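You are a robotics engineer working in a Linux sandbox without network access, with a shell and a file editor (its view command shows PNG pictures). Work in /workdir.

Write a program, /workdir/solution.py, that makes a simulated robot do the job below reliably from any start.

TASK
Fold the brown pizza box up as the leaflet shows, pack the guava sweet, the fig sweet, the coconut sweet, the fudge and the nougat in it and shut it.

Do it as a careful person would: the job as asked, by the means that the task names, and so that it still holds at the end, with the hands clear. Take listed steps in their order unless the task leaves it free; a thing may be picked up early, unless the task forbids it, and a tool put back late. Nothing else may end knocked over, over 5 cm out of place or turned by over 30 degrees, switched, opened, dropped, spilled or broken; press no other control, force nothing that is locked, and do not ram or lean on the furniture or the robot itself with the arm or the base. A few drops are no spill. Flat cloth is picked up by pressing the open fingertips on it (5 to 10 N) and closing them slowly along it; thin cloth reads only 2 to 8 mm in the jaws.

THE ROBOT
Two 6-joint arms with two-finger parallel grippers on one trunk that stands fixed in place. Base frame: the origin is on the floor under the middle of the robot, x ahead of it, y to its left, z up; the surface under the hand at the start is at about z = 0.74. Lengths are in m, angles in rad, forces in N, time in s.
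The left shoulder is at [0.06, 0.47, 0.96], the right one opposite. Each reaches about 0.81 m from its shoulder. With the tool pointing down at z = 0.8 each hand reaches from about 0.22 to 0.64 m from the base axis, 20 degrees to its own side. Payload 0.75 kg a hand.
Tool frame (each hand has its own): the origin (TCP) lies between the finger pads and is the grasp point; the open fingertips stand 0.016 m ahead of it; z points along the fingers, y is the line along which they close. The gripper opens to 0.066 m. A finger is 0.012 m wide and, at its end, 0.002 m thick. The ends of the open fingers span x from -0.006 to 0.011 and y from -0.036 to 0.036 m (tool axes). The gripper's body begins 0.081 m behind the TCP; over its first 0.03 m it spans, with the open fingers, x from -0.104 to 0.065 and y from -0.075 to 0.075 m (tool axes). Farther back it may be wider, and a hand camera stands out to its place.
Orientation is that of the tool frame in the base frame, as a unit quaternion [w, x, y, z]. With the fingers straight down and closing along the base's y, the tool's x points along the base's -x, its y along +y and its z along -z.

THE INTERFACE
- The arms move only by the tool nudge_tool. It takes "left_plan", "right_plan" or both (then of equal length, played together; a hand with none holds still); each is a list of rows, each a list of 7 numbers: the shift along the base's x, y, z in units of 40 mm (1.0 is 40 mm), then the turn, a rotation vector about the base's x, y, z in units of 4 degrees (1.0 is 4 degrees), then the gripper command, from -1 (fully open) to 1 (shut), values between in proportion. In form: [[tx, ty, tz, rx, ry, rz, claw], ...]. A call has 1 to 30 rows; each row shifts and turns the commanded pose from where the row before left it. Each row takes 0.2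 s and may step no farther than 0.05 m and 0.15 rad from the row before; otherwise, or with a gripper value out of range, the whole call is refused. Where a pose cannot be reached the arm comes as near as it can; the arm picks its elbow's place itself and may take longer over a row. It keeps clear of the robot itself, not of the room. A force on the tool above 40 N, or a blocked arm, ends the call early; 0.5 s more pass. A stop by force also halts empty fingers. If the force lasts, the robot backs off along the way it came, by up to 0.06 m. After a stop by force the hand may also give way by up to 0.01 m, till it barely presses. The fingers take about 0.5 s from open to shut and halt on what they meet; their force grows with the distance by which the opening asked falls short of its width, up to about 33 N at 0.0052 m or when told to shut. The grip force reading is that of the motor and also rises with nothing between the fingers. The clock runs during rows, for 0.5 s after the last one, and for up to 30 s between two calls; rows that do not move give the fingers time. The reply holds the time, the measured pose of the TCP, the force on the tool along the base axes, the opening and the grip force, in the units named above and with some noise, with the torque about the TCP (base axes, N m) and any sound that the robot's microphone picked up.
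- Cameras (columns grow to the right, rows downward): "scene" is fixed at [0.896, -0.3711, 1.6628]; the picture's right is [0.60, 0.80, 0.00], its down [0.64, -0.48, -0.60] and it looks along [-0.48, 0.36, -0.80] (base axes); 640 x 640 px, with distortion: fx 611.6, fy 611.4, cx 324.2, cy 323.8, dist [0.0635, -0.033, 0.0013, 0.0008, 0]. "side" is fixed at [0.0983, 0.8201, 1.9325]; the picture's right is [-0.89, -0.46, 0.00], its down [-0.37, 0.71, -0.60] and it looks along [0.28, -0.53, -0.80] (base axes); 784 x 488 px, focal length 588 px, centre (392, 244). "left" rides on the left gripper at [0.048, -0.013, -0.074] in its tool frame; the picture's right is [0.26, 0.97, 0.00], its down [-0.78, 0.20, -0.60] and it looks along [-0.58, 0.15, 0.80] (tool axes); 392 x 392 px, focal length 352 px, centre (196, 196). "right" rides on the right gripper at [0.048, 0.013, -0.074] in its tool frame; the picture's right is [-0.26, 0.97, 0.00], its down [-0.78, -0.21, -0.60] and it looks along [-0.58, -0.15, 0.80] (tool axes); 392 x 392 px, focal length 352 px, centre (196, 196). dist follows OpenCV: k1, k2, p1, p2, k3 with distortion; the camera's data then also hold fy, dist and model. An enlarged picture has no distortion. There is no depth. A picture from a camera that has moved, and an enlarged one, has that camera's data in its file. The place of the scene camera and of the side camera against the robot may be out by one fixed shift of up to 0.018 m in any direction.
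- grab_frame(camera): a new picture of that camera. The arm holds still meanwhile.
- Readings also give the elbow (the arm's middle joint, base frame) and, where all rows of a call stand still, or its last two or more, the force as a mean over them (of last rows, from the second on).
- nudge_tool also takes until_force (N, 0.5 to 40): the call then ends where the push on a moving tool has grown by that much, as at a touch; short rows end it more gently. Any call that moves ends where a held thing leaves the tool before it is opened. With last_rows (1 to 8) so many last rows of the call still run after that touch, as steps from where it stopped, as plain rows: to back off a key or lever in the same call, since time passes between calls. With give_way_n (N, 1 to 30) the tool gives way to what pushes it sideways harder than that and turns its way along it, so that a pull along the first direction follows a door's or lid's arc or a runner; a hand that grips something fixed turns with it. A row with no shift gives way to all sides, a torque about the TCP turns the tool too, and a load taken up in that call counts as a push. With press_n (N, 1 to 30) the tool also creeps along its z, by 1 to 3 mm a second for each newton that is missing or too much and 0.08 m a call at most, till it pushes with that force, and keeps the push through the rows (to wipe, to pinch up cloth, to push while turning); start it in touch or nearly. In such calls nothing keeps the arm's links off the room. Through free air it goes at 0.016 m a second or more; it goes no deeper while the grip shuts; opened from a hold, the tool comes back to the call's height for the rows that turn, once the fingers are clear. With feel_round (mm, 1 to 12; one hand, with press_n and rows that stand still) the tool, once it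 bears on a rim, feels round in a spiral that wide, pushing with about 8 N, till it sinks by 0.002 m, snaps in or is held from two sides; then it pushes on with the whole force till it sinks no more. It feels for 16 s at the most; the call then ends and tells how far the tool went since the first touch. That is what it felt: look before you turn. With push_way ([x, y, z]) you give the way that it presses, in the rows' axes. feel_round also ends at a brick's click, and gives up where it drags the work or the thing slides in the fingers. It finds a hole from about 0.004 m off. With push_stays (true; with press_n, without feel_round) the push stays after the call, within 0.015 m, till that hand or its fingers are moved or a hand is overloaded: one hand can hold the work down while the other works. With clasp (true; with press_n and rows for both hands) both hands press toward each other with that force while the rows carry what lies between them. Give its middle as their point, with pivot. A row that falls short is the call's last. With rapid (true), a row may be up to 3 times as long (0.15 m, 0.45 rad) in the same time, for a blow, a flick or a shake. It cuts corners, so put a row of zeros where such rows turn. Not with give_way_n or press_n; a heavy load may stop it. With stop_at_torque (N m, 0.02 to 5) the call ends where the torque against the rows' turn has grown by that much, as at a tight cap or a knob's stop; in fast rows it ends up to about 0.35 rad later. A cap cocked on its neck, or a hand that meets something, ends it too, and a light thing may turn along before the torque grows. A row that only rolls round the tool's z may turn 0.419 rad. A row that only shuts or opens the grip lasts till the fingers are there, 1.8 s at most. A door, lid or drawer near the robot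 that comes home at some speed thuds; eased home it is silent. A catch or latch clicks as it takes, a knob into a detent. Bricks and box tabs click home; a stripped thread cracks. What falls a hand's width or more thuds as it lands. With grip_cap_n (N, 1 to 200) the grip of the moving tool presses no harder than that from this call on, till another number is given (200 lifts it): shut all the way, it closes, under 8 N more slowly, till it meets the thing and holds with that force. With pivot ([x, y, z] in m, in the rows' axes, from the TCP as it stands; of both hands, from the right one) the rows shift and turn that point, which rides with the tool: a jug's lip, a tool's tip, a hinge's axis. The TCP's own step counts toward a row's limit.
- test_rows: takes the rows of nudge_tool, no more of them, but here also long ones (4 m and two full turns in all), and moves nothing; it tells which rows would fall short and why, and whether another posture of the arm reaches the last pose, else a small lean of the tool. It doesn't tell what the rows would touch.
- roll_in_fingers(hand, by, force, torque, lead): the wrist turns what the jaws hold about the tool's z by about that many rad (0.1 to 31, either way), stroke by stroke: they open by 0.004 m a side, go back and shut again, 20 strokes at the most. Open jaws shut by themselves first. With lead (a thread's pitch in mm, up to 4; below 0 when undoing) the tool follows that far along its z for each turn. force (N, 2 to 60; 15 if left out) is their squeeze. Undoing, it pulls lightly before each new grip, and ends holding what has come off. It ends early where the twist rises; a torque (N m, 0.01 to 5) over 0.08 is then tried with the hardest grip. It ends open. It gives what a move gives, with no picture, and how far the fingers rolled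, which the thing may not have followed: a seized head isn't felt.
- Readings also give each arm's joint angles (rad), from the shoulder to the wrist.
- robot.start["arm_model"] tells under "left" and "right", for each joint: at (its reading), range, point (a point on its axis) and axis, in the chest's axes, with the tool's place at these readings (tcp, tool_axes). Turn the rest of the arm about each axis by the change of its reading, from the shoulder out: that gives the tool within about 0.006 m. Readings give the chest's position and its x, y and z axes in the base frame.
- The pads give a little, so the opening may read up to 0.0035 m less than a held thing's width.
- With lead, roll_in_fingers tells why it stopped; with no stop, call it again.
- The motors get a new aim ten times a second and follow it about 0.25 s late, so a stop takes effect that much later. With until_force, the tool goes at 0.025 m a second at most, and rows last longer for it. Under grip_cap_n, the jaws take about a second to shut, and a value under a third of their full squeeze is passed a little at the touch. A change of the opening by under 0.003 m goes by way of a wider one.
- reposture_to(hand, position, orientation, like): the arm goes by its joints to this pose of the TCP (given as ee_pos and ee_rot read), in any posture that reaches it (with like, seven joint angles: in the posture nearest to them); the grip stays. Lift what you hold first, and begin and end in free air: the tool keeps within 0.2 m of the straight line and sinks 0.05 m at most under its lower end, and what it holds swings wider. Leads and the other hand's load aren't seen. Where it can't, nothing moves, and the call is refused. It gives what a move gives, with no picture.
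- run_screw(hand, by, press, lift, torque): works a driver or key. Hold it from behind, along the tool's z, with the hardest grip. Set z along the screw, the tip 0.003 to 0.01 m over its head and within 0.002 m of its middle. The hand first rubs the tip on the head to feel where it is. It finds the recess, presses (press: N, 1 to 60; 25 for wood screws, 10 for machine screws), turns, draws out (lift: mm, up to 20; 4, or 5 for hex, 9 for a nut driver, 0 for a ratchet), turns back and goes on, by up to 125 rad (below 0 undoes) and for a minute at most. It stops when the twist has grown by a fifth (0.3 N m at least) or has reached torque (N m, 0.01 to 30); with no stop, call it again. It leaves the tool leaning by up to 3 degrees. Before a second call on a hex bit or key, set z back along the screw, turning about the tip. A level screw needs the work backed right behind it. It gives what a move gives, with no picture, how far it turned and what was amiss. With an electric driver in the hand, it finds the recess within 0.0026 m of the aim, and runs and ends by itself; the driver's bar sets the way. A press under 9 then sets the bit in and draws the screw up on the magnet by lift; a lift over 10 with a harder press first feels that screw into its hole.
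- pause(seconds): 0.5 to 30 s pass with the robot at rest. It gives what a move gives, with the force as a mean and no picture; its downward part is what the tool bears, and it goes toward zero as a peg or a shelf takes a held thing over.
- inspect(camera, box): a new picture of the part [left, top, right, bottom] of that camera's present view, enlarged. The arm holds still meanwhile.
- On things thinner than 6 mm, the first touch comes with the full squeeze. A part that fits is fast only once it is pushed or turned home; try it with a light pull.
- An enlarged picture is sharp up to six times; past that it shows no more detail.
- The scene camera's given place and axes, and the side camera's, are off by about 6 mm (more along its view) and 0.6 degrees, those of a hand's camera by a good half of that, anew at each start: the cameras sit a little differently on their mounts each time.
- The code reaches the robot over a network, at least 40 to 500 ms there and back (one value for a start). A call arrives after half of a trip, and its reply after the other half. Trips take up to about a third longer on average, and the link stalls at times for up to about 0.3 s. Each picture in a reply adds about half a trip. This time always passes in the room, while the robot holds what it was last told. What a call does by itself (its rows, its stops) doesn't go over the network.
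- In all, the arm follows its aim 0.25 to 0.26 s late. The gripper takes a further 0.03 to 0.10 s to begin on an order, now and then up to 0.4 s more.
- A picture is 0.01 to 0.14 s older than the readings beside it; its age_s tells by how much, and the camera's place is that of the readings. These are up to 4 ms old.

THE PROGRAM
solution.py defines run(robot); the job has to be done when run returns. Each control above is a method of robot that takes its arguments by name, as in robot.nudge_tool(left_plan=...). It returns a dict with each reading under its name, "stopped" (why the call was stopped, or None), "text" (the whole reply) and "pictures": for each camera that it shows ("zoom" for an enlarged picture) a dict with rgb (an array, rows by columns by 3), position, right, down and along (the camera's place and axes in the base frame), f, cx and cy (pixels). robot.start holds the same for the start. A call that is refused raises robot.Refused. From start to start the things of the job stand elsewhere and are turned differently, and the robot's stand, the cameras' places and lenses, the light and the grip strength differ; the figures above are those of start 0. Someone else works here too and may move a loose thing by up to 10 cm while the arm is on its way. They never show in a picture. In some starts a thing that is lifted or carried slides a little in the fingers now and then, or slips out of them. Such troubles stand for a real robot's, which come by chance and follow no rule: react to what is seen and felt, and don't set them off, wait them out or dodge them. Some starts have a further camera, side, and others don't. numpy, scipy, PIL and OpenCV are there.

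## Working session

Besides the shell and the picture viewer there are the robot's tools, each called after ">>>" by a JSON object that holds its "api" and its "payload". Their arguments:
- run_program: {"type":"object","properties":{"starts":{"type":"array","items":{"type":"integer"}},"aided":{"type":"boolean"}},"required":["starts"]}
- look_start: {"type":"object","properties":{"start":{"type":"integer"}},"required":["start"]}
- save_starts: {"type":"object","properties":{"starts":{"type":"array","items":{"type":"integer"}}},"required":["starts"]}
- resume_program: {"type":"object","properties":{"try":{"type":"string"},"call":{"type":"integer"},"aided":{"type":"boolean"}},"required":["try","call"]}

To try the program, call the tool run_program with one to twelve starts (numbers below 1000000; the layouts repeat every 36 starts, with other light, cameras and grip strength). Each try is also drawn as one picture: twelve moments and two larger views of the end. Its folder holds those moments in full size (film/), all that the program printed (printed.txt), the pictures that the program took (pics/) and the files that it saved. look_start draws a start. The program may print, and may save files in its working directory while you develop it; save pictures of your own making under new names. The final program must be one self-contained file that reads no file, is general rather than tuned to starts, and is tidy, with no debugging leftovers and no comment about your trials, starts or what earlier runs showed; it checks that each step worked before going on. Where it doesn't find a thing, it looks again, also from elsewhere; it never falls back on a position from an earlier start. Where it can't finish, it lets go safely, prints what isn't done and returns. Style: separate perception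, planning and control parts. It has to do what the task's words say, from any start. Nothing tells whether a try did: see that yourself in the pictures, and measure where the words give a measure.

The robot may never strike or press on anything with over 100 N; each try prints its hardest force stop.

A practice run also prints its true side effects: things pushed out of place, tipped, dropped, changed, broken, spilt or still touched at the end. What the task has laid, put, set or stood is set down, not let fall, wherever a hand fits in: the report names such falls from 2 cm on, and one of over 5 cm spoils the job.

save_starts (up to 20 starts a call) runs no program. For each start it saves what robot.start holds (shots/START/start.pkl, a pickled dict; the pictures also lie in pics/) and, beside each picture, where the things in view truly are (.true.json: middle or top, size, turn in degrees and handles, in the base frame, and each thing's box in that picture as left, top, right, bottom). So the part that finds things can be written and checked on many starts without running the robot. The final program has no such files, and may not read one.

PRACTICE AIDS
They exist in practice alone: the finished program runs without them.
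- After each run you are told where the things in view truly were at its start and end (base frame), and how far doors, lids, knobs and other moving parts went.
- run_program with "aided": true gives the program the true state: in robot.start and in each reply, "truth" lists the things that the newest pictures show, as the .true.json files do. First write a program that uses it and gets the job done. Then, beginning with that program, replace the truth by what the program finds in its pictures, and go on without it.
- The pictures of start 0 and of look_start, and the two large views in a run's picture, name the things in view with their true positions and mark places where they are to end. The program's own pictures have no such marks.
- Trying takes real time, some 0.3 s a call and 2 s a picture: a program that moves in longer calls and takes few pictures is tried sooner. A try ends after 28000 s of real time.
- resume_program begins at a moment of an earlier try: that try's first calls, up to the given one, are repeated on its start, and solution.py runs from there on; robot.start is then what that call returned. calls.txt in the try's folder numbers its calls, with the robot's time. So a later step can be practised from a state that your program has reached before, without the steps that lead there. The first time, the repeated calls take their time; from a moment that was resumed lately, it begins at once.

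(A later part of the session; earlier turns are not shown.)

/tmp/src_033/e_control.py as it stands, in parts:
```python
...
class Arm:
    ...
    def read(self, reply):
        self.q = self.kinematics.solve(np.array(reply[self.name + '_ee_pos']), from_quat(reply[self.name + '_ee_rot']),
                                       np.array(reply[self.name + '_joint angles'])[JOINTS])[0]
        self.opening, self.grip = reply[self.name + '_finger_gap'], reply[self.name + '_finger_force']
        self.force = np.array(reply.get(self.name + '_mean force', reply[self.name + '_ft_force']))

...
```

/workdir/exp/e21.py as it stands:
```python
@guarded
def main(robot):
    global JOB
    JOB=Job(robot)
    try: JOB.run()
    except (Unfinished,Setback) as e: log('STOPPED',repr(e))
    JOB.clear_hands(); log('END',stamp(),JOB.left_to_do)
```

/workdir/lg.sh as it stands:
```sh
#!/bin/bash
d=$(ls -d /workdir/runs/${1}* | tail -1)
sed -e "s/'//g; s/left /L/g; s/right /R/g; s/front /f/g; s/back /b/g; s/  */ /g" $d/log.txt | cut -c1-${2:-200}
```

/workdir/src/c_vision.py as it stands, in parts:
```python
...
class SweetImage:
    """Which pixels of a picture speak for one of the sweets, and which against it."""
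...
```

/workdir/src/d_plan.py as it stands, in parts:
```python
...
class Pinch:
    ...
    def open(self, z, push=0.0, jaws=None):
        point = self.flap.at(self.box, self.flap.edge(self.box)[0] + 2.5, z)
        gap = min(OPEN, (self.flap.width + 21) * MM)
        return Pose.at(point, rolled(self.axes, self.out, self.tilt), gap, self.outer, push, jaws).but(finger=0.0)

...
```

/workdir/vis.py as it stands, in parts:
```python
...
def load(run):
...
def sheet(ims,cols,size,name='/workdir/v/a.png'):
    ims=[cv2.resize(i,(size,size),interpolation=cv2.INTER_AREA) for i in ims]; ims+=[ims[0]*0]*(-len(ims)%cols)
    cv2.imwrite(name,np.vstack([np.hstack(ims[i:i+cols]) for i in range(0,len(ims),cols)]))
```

View /workdir/v/a.png

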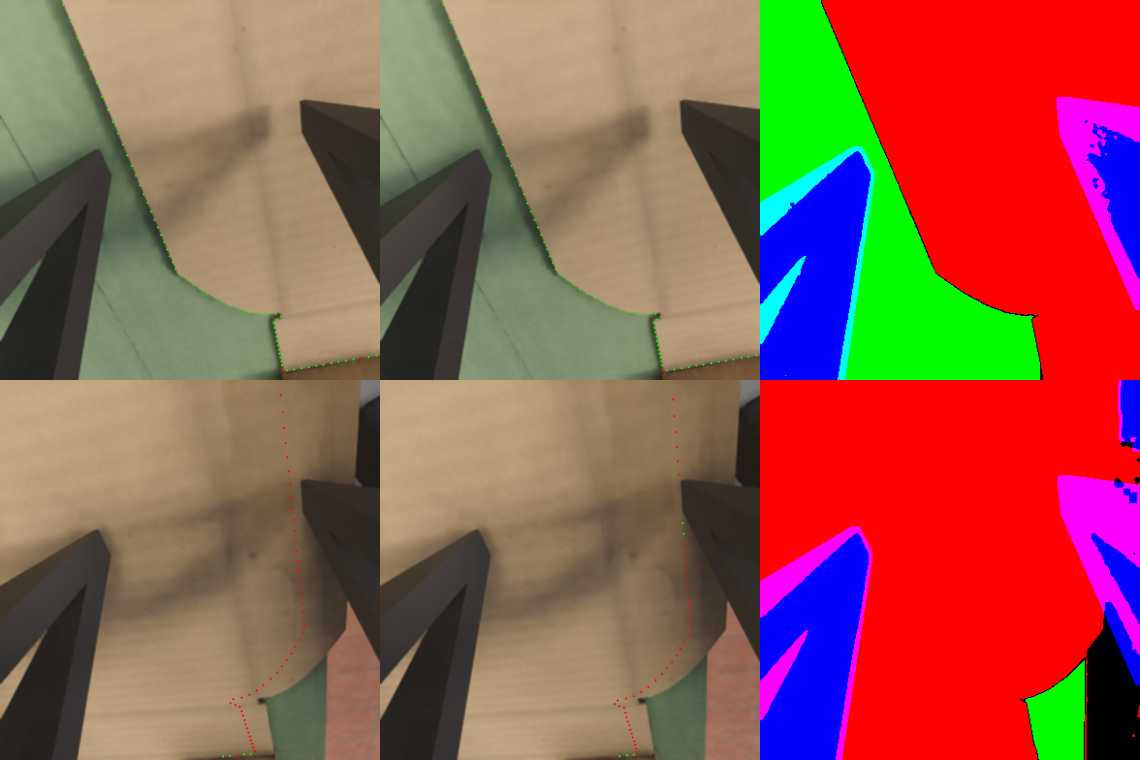

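```bash
cd /workdir; ./lg.sh 033_start58 135 | sed -n '/MARK Roll/,$p' | grep -v "^ look"
```

```text
MARK Roll fwall 190
 drag to at 378,-50,-0 err 0,5,-1
 ov #198 t417 at 382,-51,-0 err 1,1,-1 sh0.65 
 ov #223 t472 at 382,-51,4 err 1,1,-0 sh0.61 RLW 98(101)
MARK Fold Rlid wing 223
 drag to at 378,-50,0 err 2,1,-1
 ov #229 t482 at 376,-50,0 err -0,1,-1 sh0.62 
 ov #253 t536 at 373,-52,-2 err 1,1,-0 sh0.64 LLW 104(97)
MARK Fold Llid wing 253
 ov #276 t584 at 372,-48,-3 err 0,3,-1 sh0.67 LF 57(58)
MARK Fold lid flap 276
 drag to at 374,-20,-0 err -1,-3,0
 ov #284 t596 at 376,-14,-1 err 1,3,-1 sh0.64 
 sight #286 t602 gua 459,417,18 h26 err 8,-2,-2 l 1 0 
 put gua 334,37,179 h26 err -0,2,-2 off 2
 sight #300 t628 fig 549,386,176 h28 err 8,-2,0 l 1 0 
 put fig 418,36,179 h28 err 0,-1,-1 off 2
 sight #314 t655 coc 670,375,22 h22 err 8,-6,-2 l 1 15 
 put coc 420,451,3 h22 err 9,0,2 off 1
 sight #330 t682 coc 420,450,1 h22 err 9,-0,0 l 1 0 
 STOP #336 row 11 (Lhand): the held thing Lthe tool; the commanded pose is no
 SETBACK #336 t694 stopped in row 11 (Lhand): the held thing Lthe tool; [pack_one, g, carry, put, go, play, play]
 sight #346 t708 coc 412,350,173 h22 err 6,-1,-2 l 0 0 
 put coc 421,451,89 h22 err 9,-1,-2 off 1
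 sight #358 t732 coc 421,451,90 h22 err 9,-1,-1 l 1 0 
 put coc 379,-10,1 h22 err -1,1,1 off 3
 sight #370 t758 fud 459,-303,7 h24 err -4,2,-1 r 1 0 
 put fud 419,-57,179 h24 err 2,2,-1 off 3
 sight #386 t786 nou 324,-399,120 h24 err -4,2,-1 r 1 0 
 put nou 322,-95,177 h32 err -13,-35,-3 off 39
 sight #408 t823 nou 301,-62,89 h24 err -33,-3,89 r 1 0 
 SETBACK #412 t830 a finger stands on the sweet [pack_one, g]
 sight #419 t839 nou 302,-59,91 h24 err -35,-0,-89 r 1 0 
 SETBACK #422 t844 a finger stands on the sweet [pack_one, g]
 sight #429 t853 nou 301,-61,86 h24 err -39,-7,87 r 1 0 
 SETBACK #433 t860 a finger stands on the sweet [pack_one, g]
 sight #440 t868 nou 302,-61,86 h24 err -42,-9,87 r 1 0 
 SETBACK #444 t875 a finger stands on the sweet [pack_one, g]
 sight #450 t882 nou 301,-61,86 h24 err -45,-12,87 r 1 0 
 SETBACK #453 t888 a finger stands on the sweet [pack_one, g]
 sight #464 t901 nou 302,-29,91 h24 err -48,17,-88 r 1 0 
 SETBACK #466 t905 a finger stands on the sweet [pack_one, g]
 ov #472 t912 at 375,-12,-1 err 0,5,-1 sh0.58 LF 75(58)
MARK packed 472
 LID seen #483 t937 0/-1/58/97/101 lid@ [228. 41.] at 377,-7,-0 err 2,3,-0 fl75
 ov #483 t937 at 377,-7,-0 err 2,3,-0 sh0.52 BW 16(0) lid 1(-1)
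 LID swing #491 t965 0/68/58/97/101 lid@ [ 8. 83.] at 377,-7,-0 err 2,3,-0 fl75
 tuck 492 0/68/58 y-3 [-107. 110.]
 tuck 496 0/74/79 y-4 [-90. 87.]
 tuck 497 85/74/79 y-4 [118. 41.]
 tuck 499 85/74/79 y-3 [104. 38.]
 tuck 500 75/46/79 y-15 [-83. 50.] [100. 39.]
 tuck 501 64/45/79 y-15 [-120. 86.] [109. 58.]
 LID tuck_ #502 t987 64/45/79/97/101 lid@ [ 74. 133.] at 377,-6,-0 err 2,15,-0 fl74
 LID press #507 t999 64/43/79/97/101 lid@ [109. 130.] at 377,-6,-0 err 2,15,-0 fl90
 LID seen #511 t1004 64/43/60/97/101 lid@ [120. 130.] at 376,-17,-0 err 1,4,-0 fl90
 ov #511 t1004 at 376,-17,-0 err 1,4,-0 sh0.55 BW 50(64) lid 45(43)
 LID swing #518 t1028 64/73/60/96/101 lid@ [10. 84.] at 376,-17,-0 err -3,5,2 fl90
 tuck 519 64/73/60 y-5 [-104. 104.]
 tuck 522 64/74/83 y1 [-83. 87.]
 tuck 523 85/74/82 y1 [118. 41.]
 tuck 525 87/74/85 y1 [107. 37.]
 tuck 526 90/74/96 y0 [-85. 52.] [104. 38.]
 tuck 527 86/74/91 y0 [-120. 85.] [111. 56.]
 LID tuck_ #528 t1048 86/74/91/96/101 lid@ [15. 82.] at 376,-17,-0 err -2,-0,1 fl90
 LID press #533 t1061 86/94/85/96/100 lid@ [ 7. 47.] at 376,-17,-0 err -2,-0,1 fl90
 LID seen #537 t1066 88/94/85/96/100 lid@ [ 4. 47.] at 380,-14,-2 err 2,3,-1 fl90
 ov #537 t1066 at 380,-14,-2 err 2,3,-1 sh0.53 BW 92(88) lid 86(94)
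MARK Shut lid 537
END #538 t1075 [pack the nougat]
```

```bash
cd /workdir; cat > /tmp/a.py <<'E'
exec(open('/workdir/vis.py').read())
L=load('033_start58'); ims=[]
for s in L:
    if s['n'] in(386,400,401,402,403,404,405,408,472):
        v=s['views'][0]; print(s['n'],s['tag']); im=np.clip(v.rgb-4,0,255).astype(np.uint8)[...,::-1].copy(); I=SweetImage(v,'nougat',s['box']); m=im.copy(); m[I.own]=(255,0,255)
        ims+=[im,m]
sheet(ims,4,330)
E
python3 /tmp/a.py
```

```text
386 view
400 view
404 view
408 view
472 overview
```

View /workdir/v/a.png

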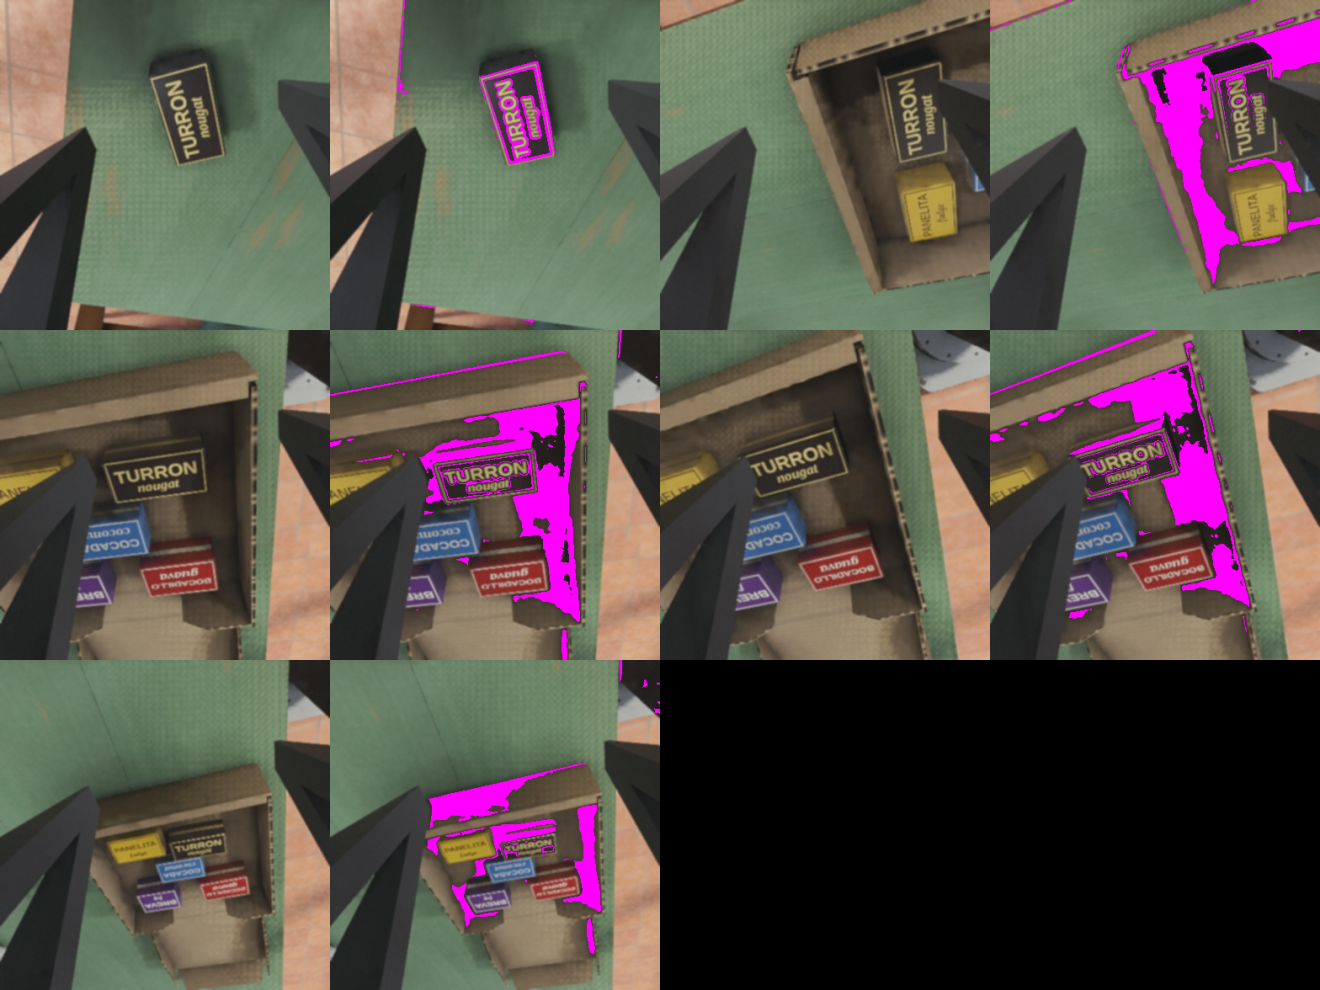

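```bash
cd /workdir; cat S.sh; cat mk.sh; wc -l src/*.py exp/dev.py exp/watch.py exp/e21.py fake.py; cat /tmp/sub.py
```

```text
S="src/a_base.py src/b_box.py src/c_vision.py src/d_plan.py src/d_steps.py src/e_control.py src/f_job.py"; D="$S exp/dev.py exp/watch.py"
#!/bin/bash
cat "$@" > /workdir/solution.py; python3 -c "import ast;ast.parse(open('/workdir/solution.py').read())"; date
   105 src/a_base.py
   139 src/b_box.py
   458 src/c_vision.py
   354 src/d_plan.py
   294 src/d_steps.py
   203 src/e_control.py
   460 src/f_job.py
    11 src/g_main.py
    65 exp/dev.py
    99 exp/watch.py
     7 exp/e21.py
   102 fake.py
  2297 total
def sub(f,a,b):
    f='/workdir/src/'+f+'.py'; s=open(f).read(); assert s.count(a)==1,(f,a,s.count(a)); open(f,'w').write(s.replace(a,b))
def span(f,a,b,new):
    f='/workdir/src/'+f+'.py'; s=open(f).read(); i=s.index(a); k=s.index(b,i) if b else len(s); open(f,'w').write(s[:i]+new+s[k:])
```

```bash
cd /workdir; cat src/f_job.py
```

```text
FULL_GRIP, SOFT_GRIP = 200, 5


class Job:
    """Folds the box, packs it and shuts it, and looks after each step whether it has worked."""

    def __init__(self, robot):
        self.robot, self.hands = robot, Hands(robot)
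        self.arms, self.box, self.room, self.sweets, self.packed = self.hands.arms, None, None, {}, {}
        self.left_to_do = ['fold the box'] + ['pack the ' + name for name in SWEETS] + ['shut the box']

    def run(self):
        self.survey()
        steps = leaflet(self.box) + [Pack(), ShutLid(self.box)]
        for index in range(len(steps) - 2):
            self.perform(steps[index:])
        self.left_to_do.remove('fold the box')
        self.pack(steps[-2:])
        self.perform(steps[-1:])
        self.left_to_do.remove('shut the box')

    def perform(self, steps):
        """Repeats the first of these steps until the pictures show it done."""
        step = steps[0]
        work = {FoldFlap: self.fold_flap, TuckEar: self.tuck_ear, TrueWall: self.true_wall, RollFront: self.roll_front,
                ShutLid: self.shut_lid}[type(step)]
        margin = 0.0
        for _ in range(7):
            if step.done(self.box):
                return
            if not self.attempt(lambda: (self.make_ready(steps, margin), work(step))):
                margin += 0.004
            self.overview(step, step.choices())
        if not step.done(self.box):
            raise Unfinished(f'the {step.name} did not stay in place')

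    def attempt(self, work):
        """Does some work; after a setback, frees the hands and tells so."""
        try:
            work()
            return True
        except Setback:
            self.hands.regain(0.04)
            return False

    # looking

    def views_from(self, poses, height):
        """A picture of each of these hands from its pose."""
        for _ in range(3):
            goals = {self.arms[hand]: self.arms[hand].nearest(pose) for hand, pose in poses.items()}
            if self.attempt(lambda: self.hands.go(goals, height, grip_cap_n=FULL_GRIP)):
                break
        return [self.hands.view(self.arms[hand]) for hand in poses]

    def scan(self):
        poses = zip(*(scan_poses(hand) for hand in self.arms))
        return [view for pair in poses for view in self.views_from(dict(zip(self.arms, pair)), 0.2)]

    def survey(self):
        """Finds the blank, calibrates the arms on it, and then finds the sweets and the free table."""
        fixed = [Picture(data) for name, data in self.robot.start['pictures'].items() if name not in self.arms]
        for target, heading in (((0.38, 0), 90), ((0.44, 0), 60), ((0.33, 0), 75)):
            views = self.views_from({hand: looking_at(hand, np.r_[target, TABLE], 0.24, heading) for hand in self.arms}, 0.2)
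            box = calibrate(views, find_box(views + fixed, Box(0.4, 0, TABLE, 0), np.arange(0, 360, 4) * DEG), (50, 35, 24))
            for pair in zip(*(survey_poses(box, hand) for hand in self.arms)):
                views += self.views_from(dict(zip(self.arms, pair)), 0)
            self.box = calibrate(views, box, (60, 45, 30, 20, 13, 8, 5, 3, 3))
            for arm in self.arms.values():
                arm.goal = arm.pose()
            if share(views, self.box) > 0.6:
                break
            fixed = [Picture(self.robot.grab_frame(camera='scene')['pictures']['scene'])]
        else:
            raise Unfinished('the flat box was not found')
        scanned = self.scan()
        for name in SWEETS:
            sweet = find_sweet(scanned + views[:2], name, self.box) or find_sweet(views + fixed, name, self.box)
            self.sweets.update({name: sweet} if sweet else {})
        self.room = Room(Ground(scanned + views + fixed, self.box, self.sweets.values()))

    def overview(self, step, choices=()):
        """Both hands look at the box from above its ends, and from higher up if it is not where it should be."""
        views = []
        for higher, lean in ((0, 5), (60, 0), (30, -8)):
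            poses = {hand: watching(self.box, hand, 0, y, step.height + higher, lean)
                     for hand, y in zip(hands_for(self.box), (-60, step.watch))}
            views += self.views_from(poses, 0.8 * step.height * MM)
            box = measure(views, self.box, choices)
            if share(views, box) < 0.55:
                box = max(box, measure(views, self.box, choices, wide=True), key=lambda each: support(views, each))
            if share(views, box) > 0.42:
                break
        self.box = box

    def look(self, arm, choices=(), higher=0.0):
        """A hand looks at the part of the box that it is about to touch or has just touched, and perhaps again from higher up."""
        views = [self.hands.view(arm)]
        if higher:
            views += self.views_from({arm.name: arm.goal.raised(higher)}, 0)
        box = measure(views, self.box, choices)
        found, expected = agreement(views, box)
        if found < 0.3 * expected - 5:
            raise Setback('the box is not where it was')
        self.box = box

    def approach(self, arm, pose, height=0.07):
        self.hands.go({arm: pose}, height, grip_cap_n=FULL_GRIP)
        self.hands.settle(arm)
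        self.look(arm)

    def expect(self, degrees):
        self.box = self.box.changed({name: angle * DEG for name, angle in degrees.items()})

    # placing the box

    def make_ready(self, steps, margin):
        """Drags the box to where the hands can do the next step, with the sweets out of its way."""
        for _ in range(4 if lid_angle(self.box) < 10 else 0):
            goal = self.room.place_for(steps, self.box, margin)
            blocking = [name for name, sweet in self.sweets.items() if in_the_way(sweet, self.box, goal or self.box)]
            if blocking and not self.packed:
                for name in blocking:
                    self.park(name)
                self.overview(steps[0])
            if goal is None:
                return
            self.drag(goal)
            self.overview(steps[0])

    def drag(self, goal, push=7):
        """Both hands press on the card and slide it over the table."""
        spots = {self.arms[hand]: spot for hand, spot in self.room.drag_spots(self.box, goal).items()}
        way = goal.point(0, 0, 0) - self.box.point(0, 0, 0)
        count = 2 + int(np.linalg.norm(way) / 0.01 + abs(goal['yaw'] - self.box['yaw']) / 0.05)
        x, y, _ = goal.point(0, 0, 0) + way * min(0.2, 0.007 / (np.linalg.norm(way) + 1e-6))
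        paths = {arm: [holding(each, arm.name, *spot, 0.05, push) for each in on_the_way(self.box, goal.changed(dict(x=x, y=y)), count)]
                 for arm, spot in spots.items()}
        self.hands.go({arm: path[0].raised(0.007) for arm, path in paths.items()}, wait=0)
        self.hands.play({arm: through(arm.goal, [path[0].raised(0.003), path[0]], 0.02) for arm, path in paths.items()})
        self.hands.play({arm: [pose.but(push=pose.push + unit(pose.tip - before.tip + 1e-9) * 0.6 * push)
                               for before, pose in zip(path, path[1:])] for arm, path in paths.items()}, wait=0)
        self.box = goal
        for _ in range(2):
            lags = {arm: (path[-1].tip - arm.pose().tip) * [1, 1, 0] for arm, path in paths.items()}
            if max(np.linalg.norm(lag) for lag in lags.values()) > 0.003:
                self.hands.play({arm: through(arm.goal, [arm.goal.but(tip=arm.goal.tip + lag)], 0.005)
                                 for arm, lag in lags.items()}, wait=0)

    def hold(self, step):
        """The other hand presses the card on the table."""
        arm, pose = self.arms[step.holder], holding(self.box, step.holder, *step.hold)
        self.hands.play({arm: arm.way_to(pose.raised(0.007), 0.085) + through(pose.raised(0.007), [pose.raised(0.002), pose])})

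    # folding

    def pinch(self, arm, flap, tilt, roll, squeeze):
        self.approach(arm, Pinch(self.box, flap, arm.name, tilt).open(7))
        pinch = Pinch(self.box, flap, arm.name, tilt)
        self.hands.move(arm, pinch.open(3), pinch.open(-0.5, 14), wait=0)
        self.hands.play({arm: [pinch.open(-0.5, 14, 0)]}, grip_cap_n=10, wait=0)
        least = max(arm.opening - 0.005, (flap.width + 1) * MM)
        if arm.opening > least:
            self.hands.play({arm: pinch.levelling(arm.opening)}, wait=0)
        gap = arm.opening
        for part in ((0, 9, 1.5), (9, roll, 2.5)):
            if arm.opening > least:
                self.hands.play({arm: pinch.rolling(gap, *part)}, wait=0, grip_cap_n=squeeze)
        last, gap = arm.goal, min(OPEN, arm.opening + 0.005)
        self.hands.play({arm: [last.but(push=last.push / 2), last.raised(0.003).but(gap=gap), last.raised(0.02).but(gap=gap)]}, wait=0)
        self.hands.move(arm, pinch.open(45), grip_cap_n=FULL_GRIP)

    def lift_edge(self, arm, flap, roll, height):
        """Pinches a flap until its edge stays high enough above the table for a finger to get at it."""
        for index, tilt in enumerate((-3.3, -3.7, -2.9, -3.5, -3.1, -4.0, None)):
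            if flap.edge(self.box)[1] > (height if index < 3 else min(height, 7)):
                return
            if tilt is None:
                raise Setback('the edge stays down')
            try:
                self.pinch(arm, flap, tilt, roll, 10)
            except Slip:
                self.hands.regain(0.04)
            self.look(arm, [angles_of(flap.last, -2, 43)], 0.07)

    def fold_flap(self, step):
        arm = self.arms[step.hand]
        self.lift_edge(arm, step.lift, 27, 9)
        now = min(self.box[step.name] / DEG, 88)

        def start():
            pose = step.path(self.box, [now], now)[0]
            return pose.raised(0.001).but(tip=pose.tip + self.box.way(*step.flap.out, 0) * 0.006 + UP * 0.001)

        self.hands.go({arm: start().raised(0.05)}, 0.07, wait=0)
        self.hold(step)
        self.hands.move(arm, start())
        self.hands.settle(arm)
        self.look(arm)
        path, rest = step.path(self.box, between(now, step.goal, 7), now), set_after(step.goal)
        path.append(path[-1].but(push=path[-1].push + unit(path[-1].push) * step.extra))
        self.hands.play({arm: [start(), path[0]] + path}, wait=step.dwell)
        back = step.path(self.box, between(step.goal, max(now, rest - 10), 20), rest)
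        self.expect({step.name: rest + 5})
        step.least -= 1
        self.hands.play({arm: back + through(back[-1], [back[-1].raised(0.04)])}, wait=0)

    def tuck_ear(self, step):
        arm, now = self.arms[step.hand], self.box[step.name] / DEG
        angles = between(min(now - 18, 60), step.goal, 10)
        self.hold(step)
        self.approach(arm, ear_path(self.box, step.name, arm.name, angles[:1], now)[0])
        self.hands.play({arm: ear_path(self.box, step.name, arm.name, angles, now)}, wait=5)
        back = ear_path(self.box, step.name, arm.name, between(step.goal, 68, 20), set_after(step.goal))
        self.expect({step.name: 88})
        self.hands.play({arm: back + through(back[-1], [back[-1].raised(0.05)])}, wait=0)

    def true_wall(self, step):
        arm, step.least = self.arms[step.hand], step.least - 2
        self.hold(step)
        self.approach(arm, nudge_pose(self.box, step.name, arm.name, self.box[step.name] / DEG - 10))
        self.hands.move(arm, nudge_pose(self.box, step.name, arm.name, 96, 3), step=0.004, wait=15)
        away = nudge_pose(self.box, step.name, arm.name, 72)
        self.expect({step.name: 88})
        self.hands.move(arm, away, away.raised(0.04), step=0.012, wait=0)

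    def roll_front(self, step):
        arm, hands = self.arms[step.hand], self.hands
        if self.box['front wall'] < 8 * DEG:
            self.lift_edge(arm, step.lift, 35, 6)
        hands.go({arm: watching(self.box, arm.name, 0, -160, 90, 22)}, 0.11, wait=0)
        self.hold(step)
        self.look(arm)
        if self.box['front wall'] < 38 * DEG:
            path = raise_front_path(self.box, arm.name)
            hands.go({arm: path[0]}, 0.11)
            hands.settle(arm)
            hands.play({arm: path[1:]}, wait=0)
            self.expect({'front wall': 46})
            path = roll_in_path(self.box, arm.name)
            hands.move(arm, path[0].but(tip=path[0].tip + self.box.way(0, -0.012, 0.012)), step=0.012)
        else:
            path = roll_in_path(self.box, arm.name)
            hands.go({arm: path[0].but(tip=path[0].tip + self.box.way(0, -0.03, 0.012))}, 0.11)
        hands.heard = ''
        hands.persist(arm, through(arm.goal, path[:1], 0.008) + path[1:])

        def pinched(z, push):
            return astride(self.box, arm.name, -98.3, z, 10, 0, push).but(gap=0.0)

        hands.persist(arm, [astride(self.box, arm.name, -98.5, 6, gap, 0, 3) for gap in (27, 20, 13)] + [pinched(6, 2)] * 2)
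        for squeeze in (9, 12, 14, 14):
            if 'click' in hands.heard or arm.opening > 0.014:
                break
            hands.persist(arm, through(arm.goal, [pinched(18, -8)], 0.004), grip_cap_n=4)
            down = [pinched(18, 0), pinched(16, 2 * squeeze), pinched(8, 2 * squeeze)]
            hands.persist(arm, down[:1] * 2 + through(down[0], down[1:], 0.003), grip_cap_n=squeeze)
        hands.persist(arm, [astride(self.box, arm.name, -108, 9, 30, 0)] * 4, grip_cap_n=FULL_GRIP)
        if 'click' in hands.heard:
            self.expect(dict.fromkeys(FRONT + ('left side', 'right side', 'left front ear', 'right front ear'), 90))
            self.press_front_down(step)
        else:
            hands.move(arm, *(astride(self.box, arm.name, *place) for place in ((-122, 14, 66, 12), (-145, 26, 66, 32), (-160, 80, 66, 32))),
                       step=0.01, wait=0)

    def press_front_down(self, step):
        arm, holder = self.arms[step.hand], self.arms[step.holder]
        on_top = Pose.at(self.box.point(0, -91.5, 52), leaning(self.box, arm.name, (0, 0), (1, 0)), 0.06, push=16)
        self.hands.go({holder: watching(self.box, holder.name, 0, step.watch)}, wait=0)
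        self.approach(arm, on_top.raised(0.012), 0.075)
        on_top = on_top.but(tip=self.box.point(0, -91.5, 52))
        self.hands.move(arm, on_top.raised(0.003), on_top, step=0.006)

    def lift_lid(self, step):
        """Raises the lid by its flap, so that its end stays high enough for the fingers to get behind it."""
        arm, now = self.arms[step.hand], lid_angle(self.box)
        self.approach(arm, lid_lift_path(self.box, arm.name, [now])[0].but(gap=0.03).backed(0.035), 0.1)
        up, down = (lid_lift_path(self.box, arm.name, angles) for angles in (between(now, 70, 4), between(70, 26, 8)))
        self.hands.move(arm, up[0].but(gap=0.03), step=0.012)
        self.hands.play({arm: up[:1]}, grip_cap_n=10)
        self.hands.persist(arm, up + up[-1:] * 12 + down)
        free = arm.goal.but(gap=0.04)
        self.hands.play({arm: [free] * 3 + through(free, [free.backed(0.04)], 0.015)}, grip_cap_n=FULL_GRIP, wait=0)
        self.box = lid_at(self.box, 18)

    def swing_lid(self, step):
        """One hand pushes the lid over until it is ajar, while the other backs the front wall."""
        rear, front = self.arms[step.hand], self.arms[step.holder]
        stop = backing(self.box, front.name, 'front wall', 0)
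        self.hands.go({front: stop.backed(0.02)}, 0.1)
        self.hands.settle(front)
        self.hands.move(front, stop, step=0.01)
        path = lid_swing_path(self.box, rear.name, between(lid_angle(self.box) - 4, step.AJAR, 5))
        outside = path[0].but(tip=path[0].tip + self.box.way(0, 1, 0) * 0.03, push=NO_PUSH)
        self.hands.go({rear: outside}, outside.tip[2] - TABLE + 0.08)
        self.hands.settle(rear)
        self.hands.play({rear: through(outside, path[:1], 0.01) + path})
        self.box = lid_at(self.box, step.AJAR)

    def tuck_flap(self, step):
        """The front hand takes over the lid by its flap; the rear one then backs the box while the flap is pushed in."""
        rear, front, hands = self.arms[step.hand], self.arms[step.holder], self.hands
        rest = self.box['lid flap'] / DEG
        hands.move(front, front.goal.backed(0.03), tuck_pose(self.box, front.name, step.AJAR, rest).backed(0.025))
        hands.settle(front)
        self.box = track([hands.view(front)], self.box, {'x': 0.003, 'y': 0.003, 'yaw': 0.02, 'lid': DEG, 'lid flap': 2 * DEG}, (15, 8, 4))
        lid, rest = lid_angle(self.box), self.box['lid flap'] / DEG
        hands.move(front, *(tuck_pose(self.box, front.name, lid, flap) for flap in (rest - 8, rest + 8)), step=0.004)
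        stop = backing(self.box, rear.name, 'back wall', 0)
        hands.go({rear: stop.but(tip=stop.tip + self.box.way(0, 1, 0) * 0.015)}, 0.125)
        hands.settle(rear)
        states = np.concatenate([np.linspace((lid, rest + 8), (162, 108), 12), np.linspace((162, 108), (167, 108), 6)[1:],
                                 np.linspace((167, 108), (171.5, 102), 6)[1:]])
        tuck = [tuck_pose(self.box, front.name, *state) for state in states]
        hands.move(rear, stop, step=0.005)
        hands.play({front: tuck, rear: [backing(self.box, rear.name, 'back wall', np.linalg.norm(pose.push)) for pose in tuck]})
        self.box = lid_at(self.box, 171)
        hands.play({front: through(tuck[-1], [tuck[-1].backed(0.008), tuck[-1].backed(0.05)], 0.008),
                    rear: through(rear.goal, [stop, stop.backed(0.02)], 0.005)}, wait=0)

    def press_lid(self, step):
        front, rear = self.arms[step.holder], self.arms[step.hand]
        self.hands.go({rear: backing(self.box, rear.name, 'back wall', 0).backed(0.02).raised(0.06).but(
            tip=self.box.point(0, 230, 110))}, 0, wait=0)
        pose = lid_press_pose(self.box, front.name)
        self.hands.go({front: pose.raised(0.04)}, 0.1)
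        self.hands.move(front, pose.raised(0.002), pose, step=0.006, wait=10)
        self.box = lid_at(self.box, 180).changed({'lid flap': np.pi / 2})
        self.hands.move(front, pose.raised(0.002), pose.raised(0.04), step=0.01, wait=0)

    def shut_lid(self, step):
        if lid_angle(self.box) < 11:
            return self.lift_lid(step)
        if lid_angle(self.box) < step.AJAR:
            self.swing_lid(step)
            self.tuck_flap(step)
        self.press_lid(step)

    # the sweets

    def others(self, name):
        return [sweet for sweet in self.sweets.values() if sweet.name != name]

    def search(self, name):
        """Looks for a sweet all over the table and in the box."""
        views = self.scan()
        for _ in range(2):
            sweet = find_sweet(views, name, self.box)
            if sweet:
                self.sweets[name] = sweet
                return
            views += self.views_from({hand: watching(self.box, hand, 0, y, 200, 0) for hand, y in zip(hands_for(self.box), (-40, 80))}, 0.2)
        sweet = find_sweet([Picture(self.robot.grab_frame(camera='scene')['pictures']['scene'])], name, self.box)
        if not sweet:
            raise Setback(f'the {name} is not in sight')
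        self.sweets[name] = sweet

    def sight(self, name):
        """Brings a hand over a sweet and finds it exactly; gives the grip for it."""
        for _ in range(5):
            if name not in self.sweets:
                self.search(name)
            known = self.sweets[name]
            grip = self.room.grip_for(known, self.box, self.others(name))
            arm = self.arms[grip.hand]
            goals = {other: standby(other.name) for other in self.arms.values() if other is not arm}
            self.hands.go({**goals, arm: arm.nearest(grip.lookout(known), REACH)}, 0.1, grip_cap_n=FULL_GRIP)
            self.hands.settle(arm)
            views = [self.hands.view(arm)]
            sweet = find_sweet(views, name, self.box, known.foot)
            if not sweet:
                views += self.views_from({arm.name: arm.goal.raised(0.13)}, 0)
                sweet = find_sweet(views, name, self.box, known.foot)
            if not sweet:
                del self.sweets[name]
                continue
            self.sweets[name] = sweet
            if len(views) == 1 and np.linalg.norm(sweet.foot - known.foot) < 0.02 and abs(np.sin(sweet.yaw - known.yaw)) < 0.3:
                return grip
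        raise Setback(f'the {name} was not found')

    def take(self, name, grip):
        arm, sweet = self.arms[grip.hand], self.sweets[name]
        pose = grip.pose(sweet)
        over = pose.backed(0.02).raised(0.012)
        self.hands.play({arm: arm.travel(arm.goal, over, 0.025)})
        self.hands.settle(arm)
        self.hands.move(arm, pose, step=0.01)
        if arm.pose().tip[2] - pose.tip[2] > 0.009:
            raise Setback('a finger stands on the sweet')
        self.hands.play({arm: [pose.but(gap=0.0)]}, grip_cap_n=SOFT_GRIP, wait=0)
        if abs(arm.opening - sweet.size[grip.across]) > 0.006:
            self.hands.play({arm: [pose] * 2}, wait=0)
            raise Setback('the jaws have missed the sweet')

    def put(self, grip, placed):
        """Carries the held sweet to a place and sets it down there."""
        arm, width = self.arms[grip.hand], placed.size[grip.across]
        pose = Grip(grip.hand, grip.across, grip.tilt, False).pose(placed).but(gap=0.0)
        for _ in range(3):
            try:
                self.hands.go({arm: pose.raised(0.035)}, 0.075)
                self.hands.settle(arm)
                self.hands.move(arm, pose, step=0.008)
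                break
            except Slip:
                raise
            except Setback:
                self.hands.regain(0.02, keep=arm)
        if arm.opening < width - 0.012:
            raise Slip('the sweet is gone')
        free = arm.goal.but(gap=min(arm.opening + 0.008, OPEN))
        self.hands.play({arm: [free] * 3 + through(free, [free.raised(0.015), free.raised(0.06)], 0.015)}, wait=0)
        self.sweets[placed.name] = placed

    def carry(self, name, grip, placed):
        """Takes a sweet to a place and tells whether it is then seen to lie there."""
        self.take(name, grip)
        try:
            self.put(grip, placed)
        except Slip:
            self.sweets[name] = placed.moved([*self.arms[grip.hand].pose().tip[:2], TABLE], placed.yaw)
            raise
        lookout = Grip(grip.hand, grip.across, grip.tilt, False).lookout(placed).raised(0.02)
        sweet = find_sweet(self.views_from({grip.hand: lookout}, 0), name, self.box, placed.foot)
        self.sweets[name] = sweet if sweet and (np.linalg.norm(sweet.foot - placed.foot) < 0.04 or sweet.foot[2] == TABLE) else placed

    def park(self, name):
        def work():
            grip = self.sight(name)
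            self.carry(name, grip, self.room.parking(self.sweets[name], grip, self.box, self.others(name)))

        for _ in range(4):
            if self.attempt(work):
                return

    def pack_one(self, name, step):
        """Packs a sweet, or first sets it down near its hand if it cannot be taken straight from above."""
        grip, others = self.sight(name), self.others(name)
        sweet = self.sweets[name]
        if grip.tilt or grip.across == 0:
            return self.carry(name, grip, self.room.parking(sweet, grip, self.box, others))
        place = next(each for each in step.places(self.box, grip.hand) if each not in self.packed.values())
        self.carry(name, grip, sweet.moved(self.box.point(*place, 3), self.box['yaw']))
        if Pack.holds(self.box, self.sweets[name]):
            self.packed[name] = place
            self.left_to_do.remove('pack the ' + name)

    def pack(self, steps):
        self.attempt(lambda: self.make_ready(steps, 0.0))
        for name in SWEETS:
            for _ in range(7):
                if name not in self.packed:
                    self.attempt(lambda: self.pack_one(name, steps[0]))
        self.overview(steps[0], [angles_of('lid flap', 40, 110)])

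    def clear_hands(self):
        self.attempt(lambda: self.hands.go({arm: standby(hand) for hand, arm in self.arms.items()}, 0.15, grip_cap_n=FULL_GRIP))
```

```bash
cd /workdir; cat src/a_base.py src/b_box.py
```

```text
import re

import numpy as np
import cv2
from scipy import ndimage, optimize
from scipy.spatial.transform import Rotation

MM = 0.001
DEG = np.pi / 180
UP = np.array([0.0, 0.0, 1.0])


def unit(v):
    v = np.asarray(v, float)
    return v / np.linalg.norm(v)


def turn(w):
    """Rotation matrix of a rotation vector."""
    return cv2.Rodrigues(np.asarray(w, float).reshape(3))[0]


def turn_of(R):
    """Rotation vector of a rotation matrix."""
    return Rotation.from_matrix(R).as_rotvec()


def cross(a, b):
    return np.array([a[1] * b[2] - a[2] * b[1], a[2] * b[0] - a[0] * b[2], a[0] * b[1] - a[1] * b[0]])


def tool_frame(z, y):
    """Tool axes with the fingers along z, closing as nearly along y as they can."""
    z = unit(z)
    y = unit(np.asarray(y, float) - z * (z @ np.asarray(y, float)))
    return np.stack([cross(y, z), y, z], 1)


def from_quat(q):
    return Rotation.from_quat([q[1], q[2], q[3], q[0]]).as_matrix()


def to_quat(R):
    x, y, z, w = Rotation.from_matrix(R).as_quat()
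    return [float(w), float(x), float(y), float(z)]


JOINTS = [0, 1, 3, 4, 5, 6]


class Kinematics:
    """The six moving joints of one arm."""

    def __init__(self, model, chest):
        self.at = np.array(model['at'], float)[JOINTS]
        self.limits = np.array(model['range'], float)[JOINTS]
        self.points = np.array(model['point'], float)[JOINTS] + chest
        axes = np.array(model['axis'], float)[JOINTS]
        self.axes = axes / np.linalg.norm(axes, axis=1)[:, None]
        self.tcp = np.array(model['tcp'], float) + chest
        self.tool = Rotation.from_matrix(np.array(model['tool_axes'], float).T).as_matrix()

    def chain(self, q):
        """TCP, tool axes, and a point and the direction of each joint axis."""
        R, t = np.eye(3), np.zeros(3)
        points, axes = np.empty((6, 3)), np.empty((6, 3))
        for i in range(6):
            points[i], axes[i] = R @ self.points[i] + t, R @ self.axes[i]
            R = R @ turn(self.axes[i] * (q[i] - self.at[i]))
            t = points[i] - R @ self.points[i]
        return R @ self.tcp + t, R @ self.tool, points, axes

    def pose(self, q):
        return self.chain(q)[:2]

    def solve(self, p, R, q):
        """Joint angles near q for a pose, and by how much they miss it."""
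        q = np.array(q, float)
        for _ in range(40):
            p0, R0, points, axes = self.chain(q)
            error = np.r_[p - p0, 0.2 * turn_of(R @ R0.T)]
            if error @ error < 1e-11:
                break
            J = np.r_[np.cross(axes, p0 - points).T, 0.2 * axes.T]
            step = np.linalg.solve(J.T @ J + 2e-6 * np.eye(6), J.T @ error)
            q += step * min(1.0, 0.4 / np.abs(step).max())
            q = np.clip(q, self.limits[:, 0], self.limits[:, 1])
        return q, float(np.linalg.norm(error))

    def reach(self, p, R):
        """The joint angles for a pose with the elbow up and the wrist not flipped, and by how much they miss it."""
        wrist = p - R[:, 2] * 0.2 - self.points[0]
        q = self.at * [0, 1, 1, 0, 1, 0] + [np.arctan2(wrist[1], wrist[0]) * self.axes[0, 2], 0, 0, 0, 0, 0]
        _, level, _, axes = self.chain(q)
        across = R[:, 1] - axes[5] * (R[:, 1] @ axes[5])
        q[5] = np.arctan2(cross(level[:, 1], across) @ axes[5], level[:, 1] @ across)
        return self.solve(p, R, q)

    def weight_torques(self, q):
        """Torques of the arm's own weight about its joints, roughly."""
        p, R, points, axes = self.chain(q)
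        masses = ((1, 0.8, (points[1] + points[2]) / 2), (2, 1.0, (points[2] + points[4]) / 2),
                  (5, 1.0, 0.45 * points[4] + 0.55 * p))
        return np.array([sum(-9.8 * m * cross(c - points[j], UP) @ axes[j] for last, m, c in masses if last >= j)
                         for j in range(6)])


# ---------------------------------------------------------------- the box

CARD = 3 * MM
SIDES = {'left': -1, 'right': 1}


def mirrored(half):
    return half + [(-x, y) for x, y in reversed(half)]


def cut_blank():
    """The panels of the flat blank in mm: parent, a point of the crease, the way out from it, outline.

    The origin is the middle of the floor, y points to the lid."""
    panels = {
        'floor': (None, (0, 0), (0, 0), mirrored([(91.5, -96.5), (91.5, 96.5)])),
        'front wall': ('floor', (0, -96.5), (0, -1), mirrored([(91.5, -96.5), (93, -98), (93, -144.5)])),
        'wall top': ('front wall', (0, -144.5), (0, -1), mirrored([(89.5, -144.5), (89.1, -151.5)])),
        'inner wall': ('wall top', (0, -151.5), (0, -1), mirrored(
            [(89.1, -151.5), (86.5, -196.5), (69, -196.5), (67, -199.5), (34, -199.5), (32, -196.5)])),
        'back wall': ('floor', (0, 96.5), (0, 1), mirrored([(91.5, 96.5), (91.5, 144.5)])),
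        'lid': ('back wall', (0, 144.5), (0, 1), mirrored([(87.5, 144.5), (87.5, 327.5)])),
        'lid flap': ('lid', (0, 327.5), (0, 1), mirrored([(81, 327.5), (70, 367)])),
    }
    for name, s in SIDES.items():
        def on_side(outline):
            return [(s * x, y) for x, y in outline]
        wall = name + ' side'
        panels[wall] = ('floor', (s * 91.5, 0), (s, 0), on_side([(91.5, -93), (139.5, -93), (139.5, 93), (91.5, 93)]))
        panels[name + ' front ear'] = (wall, (s * 116, -93), (0, -1), on_side(
            [(94.6, -93), (94.6, -152.3), (127.7, -152.3), (137.8, -132), (137.8, -93)]))
        panels[name + ' back ear'] = (wall, (s * 116, 93), (0, 1), on_side(
            [(94.6, 93), (94.6, 147.5), (127.5, 147.5), (137.7, 128.5), (137.7, 93)]))
        panels[name + ' lid wing'] = ('lid', (s * 87.5, 240), (s, 0), on_side(
            [(87.5, 149.2), (96, 150.7), (103.8, 156.3), (111.7, 165.3), (119.5, 177.3), (127.2, 193.5), (127.2, 303.8),
             (87.5, 320)]))
    return panels


PANELS = cut_blank()
NAMES = list(PANELS)
SLOTS = [[(s * 32.3, -91.6), (s * 68.5, -91.6), (s * 68.5, -87.4), (s * 32.3, -87.4)] for s in (-1, 1)]


class Sheet:
    """Which panel lies where on the flat blank, and points along the panels' cut edges and creases."""

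    CORNER, CELL = np.array([-0.16, -0.22]), 0.4 * MM

    def __init__(self):
        self.map = np.full((1520, 800), 255, np.uint8)
        shapes = [(i, PANELS[name][3], i) for i, name in enumerate(NAMES)] + [(0, slot, 255) for slot in SLOTS]
        for _, outline, label in shapes:
            cells = (np.array(outline) * MM - self.CORNER) / self.CELL
            cv2.fillPoly(self.map, [np.round(cells * 16).astype(np.int32)], label, shift=4)
        rows = []
        for i, outline, _ in shapes:
            corners = np.array(outline) * MM
            for a, b in zip(corners, np.roll(corners, -1, 0)):
                count = int(np.linalg.norm(b - a) / 0.004)
                along = unit(b - a)
                for point in a + np.outer((np.arange(count) + 0.5) / max(count, 1), b - a):
                    for out in (np.array([along[1], -along[0]]), np.array([-along[1], along[0]])):
                        beyond = self.panel_at(point + out * MM)
                        if self.panel_at(point - out * MM) == i and beyond != i:
                            rows.append([i, i if beyond == 255 else beyond, *point, 0, *out, 0])
        rows = np.array(rows)
        self.owner, self.neighbour = rows[:, :2].T.astype(int)
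        self.points, self.outward = rows[:, 2:5], rows[:, 5:8]

    def panel_at(self, xy):
        cell = np.clip(np.nan_to_num((xy - self.CORNER) / self.CELL + 0.5), 0, (799, 1519)).astype(int)
        return self.map[cell[..., 1], cell[..., 0]]


SHEET = Sheet()


class Box:
    """Where the box lies and how far each crease is bent."""

    def __init__(self, x, y, z, yaw):
        self.values = dict(x=x, y=y, z=z, yaw=yaw, **dict.fromkeys(NAMES[1:], 0.0))

    def __getitem__(self, name):
        return self.values[name]

    def changed(self, values):
        other = Box(0, 0, 0, 0)
        other.values = {**self.values, **values}
        return other

    def way(self, x, y, z):
        """A direction in the box's axes as one in the base frame."""
        return turn(UP * self['yaw']) @ np.array([x, y, z], float)

    def point(self, x, y, z):
        """A place in the box's axes (mm, z above the table) as one in the base frame."""
        return np.array([self['x'], self['y'], self['z']]) + self.way(x, y, z) * MM

    def local(self, p):
        return (p - self.point(0, 0, 0)) @ turn(UP * self['yaw']) / MM

    def frames(self):
        """For each panel the turn and shift that take its place on the flat blank to the base frame."""
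        frames = {'floor': (turn(UP * self['yaw']), self.point(0, 0, 0) + UP * CARD / 2)}
        for name in NAMES[1:]:
            parent, crease, out, _ = PANELS[name]
            R, t = frames[parent]
            bend = turn(np.array([out[1], -out[0], 0]) * self[name])
            crease = np.array([*crease, 0]) * MM
            frames[name] = (R @ bend, t + R @ (crease - bend @ crease))
        return np.array([f[0] for f in frames.values()]), np.array([f[1] for f in frames.values()])

    def place(self, owner, points):
        R, t = self.frames()
        return np.einsum('nij,nj->ni', R[owner], points) + t[owner]

    def sheets(self):
        """The corners of each panel in the base frame."""
        return [np.pad(np.array(PANELS[name][3]) * MM, ((0, 0), (0, 1))) @ R.T + t for name, R, t in zip(NAMES, *self.frames())]

    def distances(self, points):
        """How far these points lie from the card, for those that face a panel."""
        R, t = self.frames()
        local = (points - t[:, None]) @ R
        facing = SHEET.panel_at(local[..., :2]) == np.arange(len(NAMES))[:, None]
        return np.where(facing, np.abs(local[..., 2]) - CARD / 2, np.inf).min(0)

    def hits(self, eye, targets):
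        """For each panel and target: where the ray from the eye meets the panel (1 is at the target), or inf."""
        R, t = self.frames()
        start = np.einsum('pij,pi->pj', R, eye - t)
        ways = (targets - eye) @ R
        reach = -start[:, 2:] / np.where(np.abs(ways[..., 2]) < 1e-9, 1e-9, ways[..., 2])
        met = SHEET.panel_at(start[:, None, :2] + reach[..., None] * ways[..., :2]) == np.arange(len(NAMES))[:, None]
        return np.where(met & (reach > 0), reach, np.inf)
```

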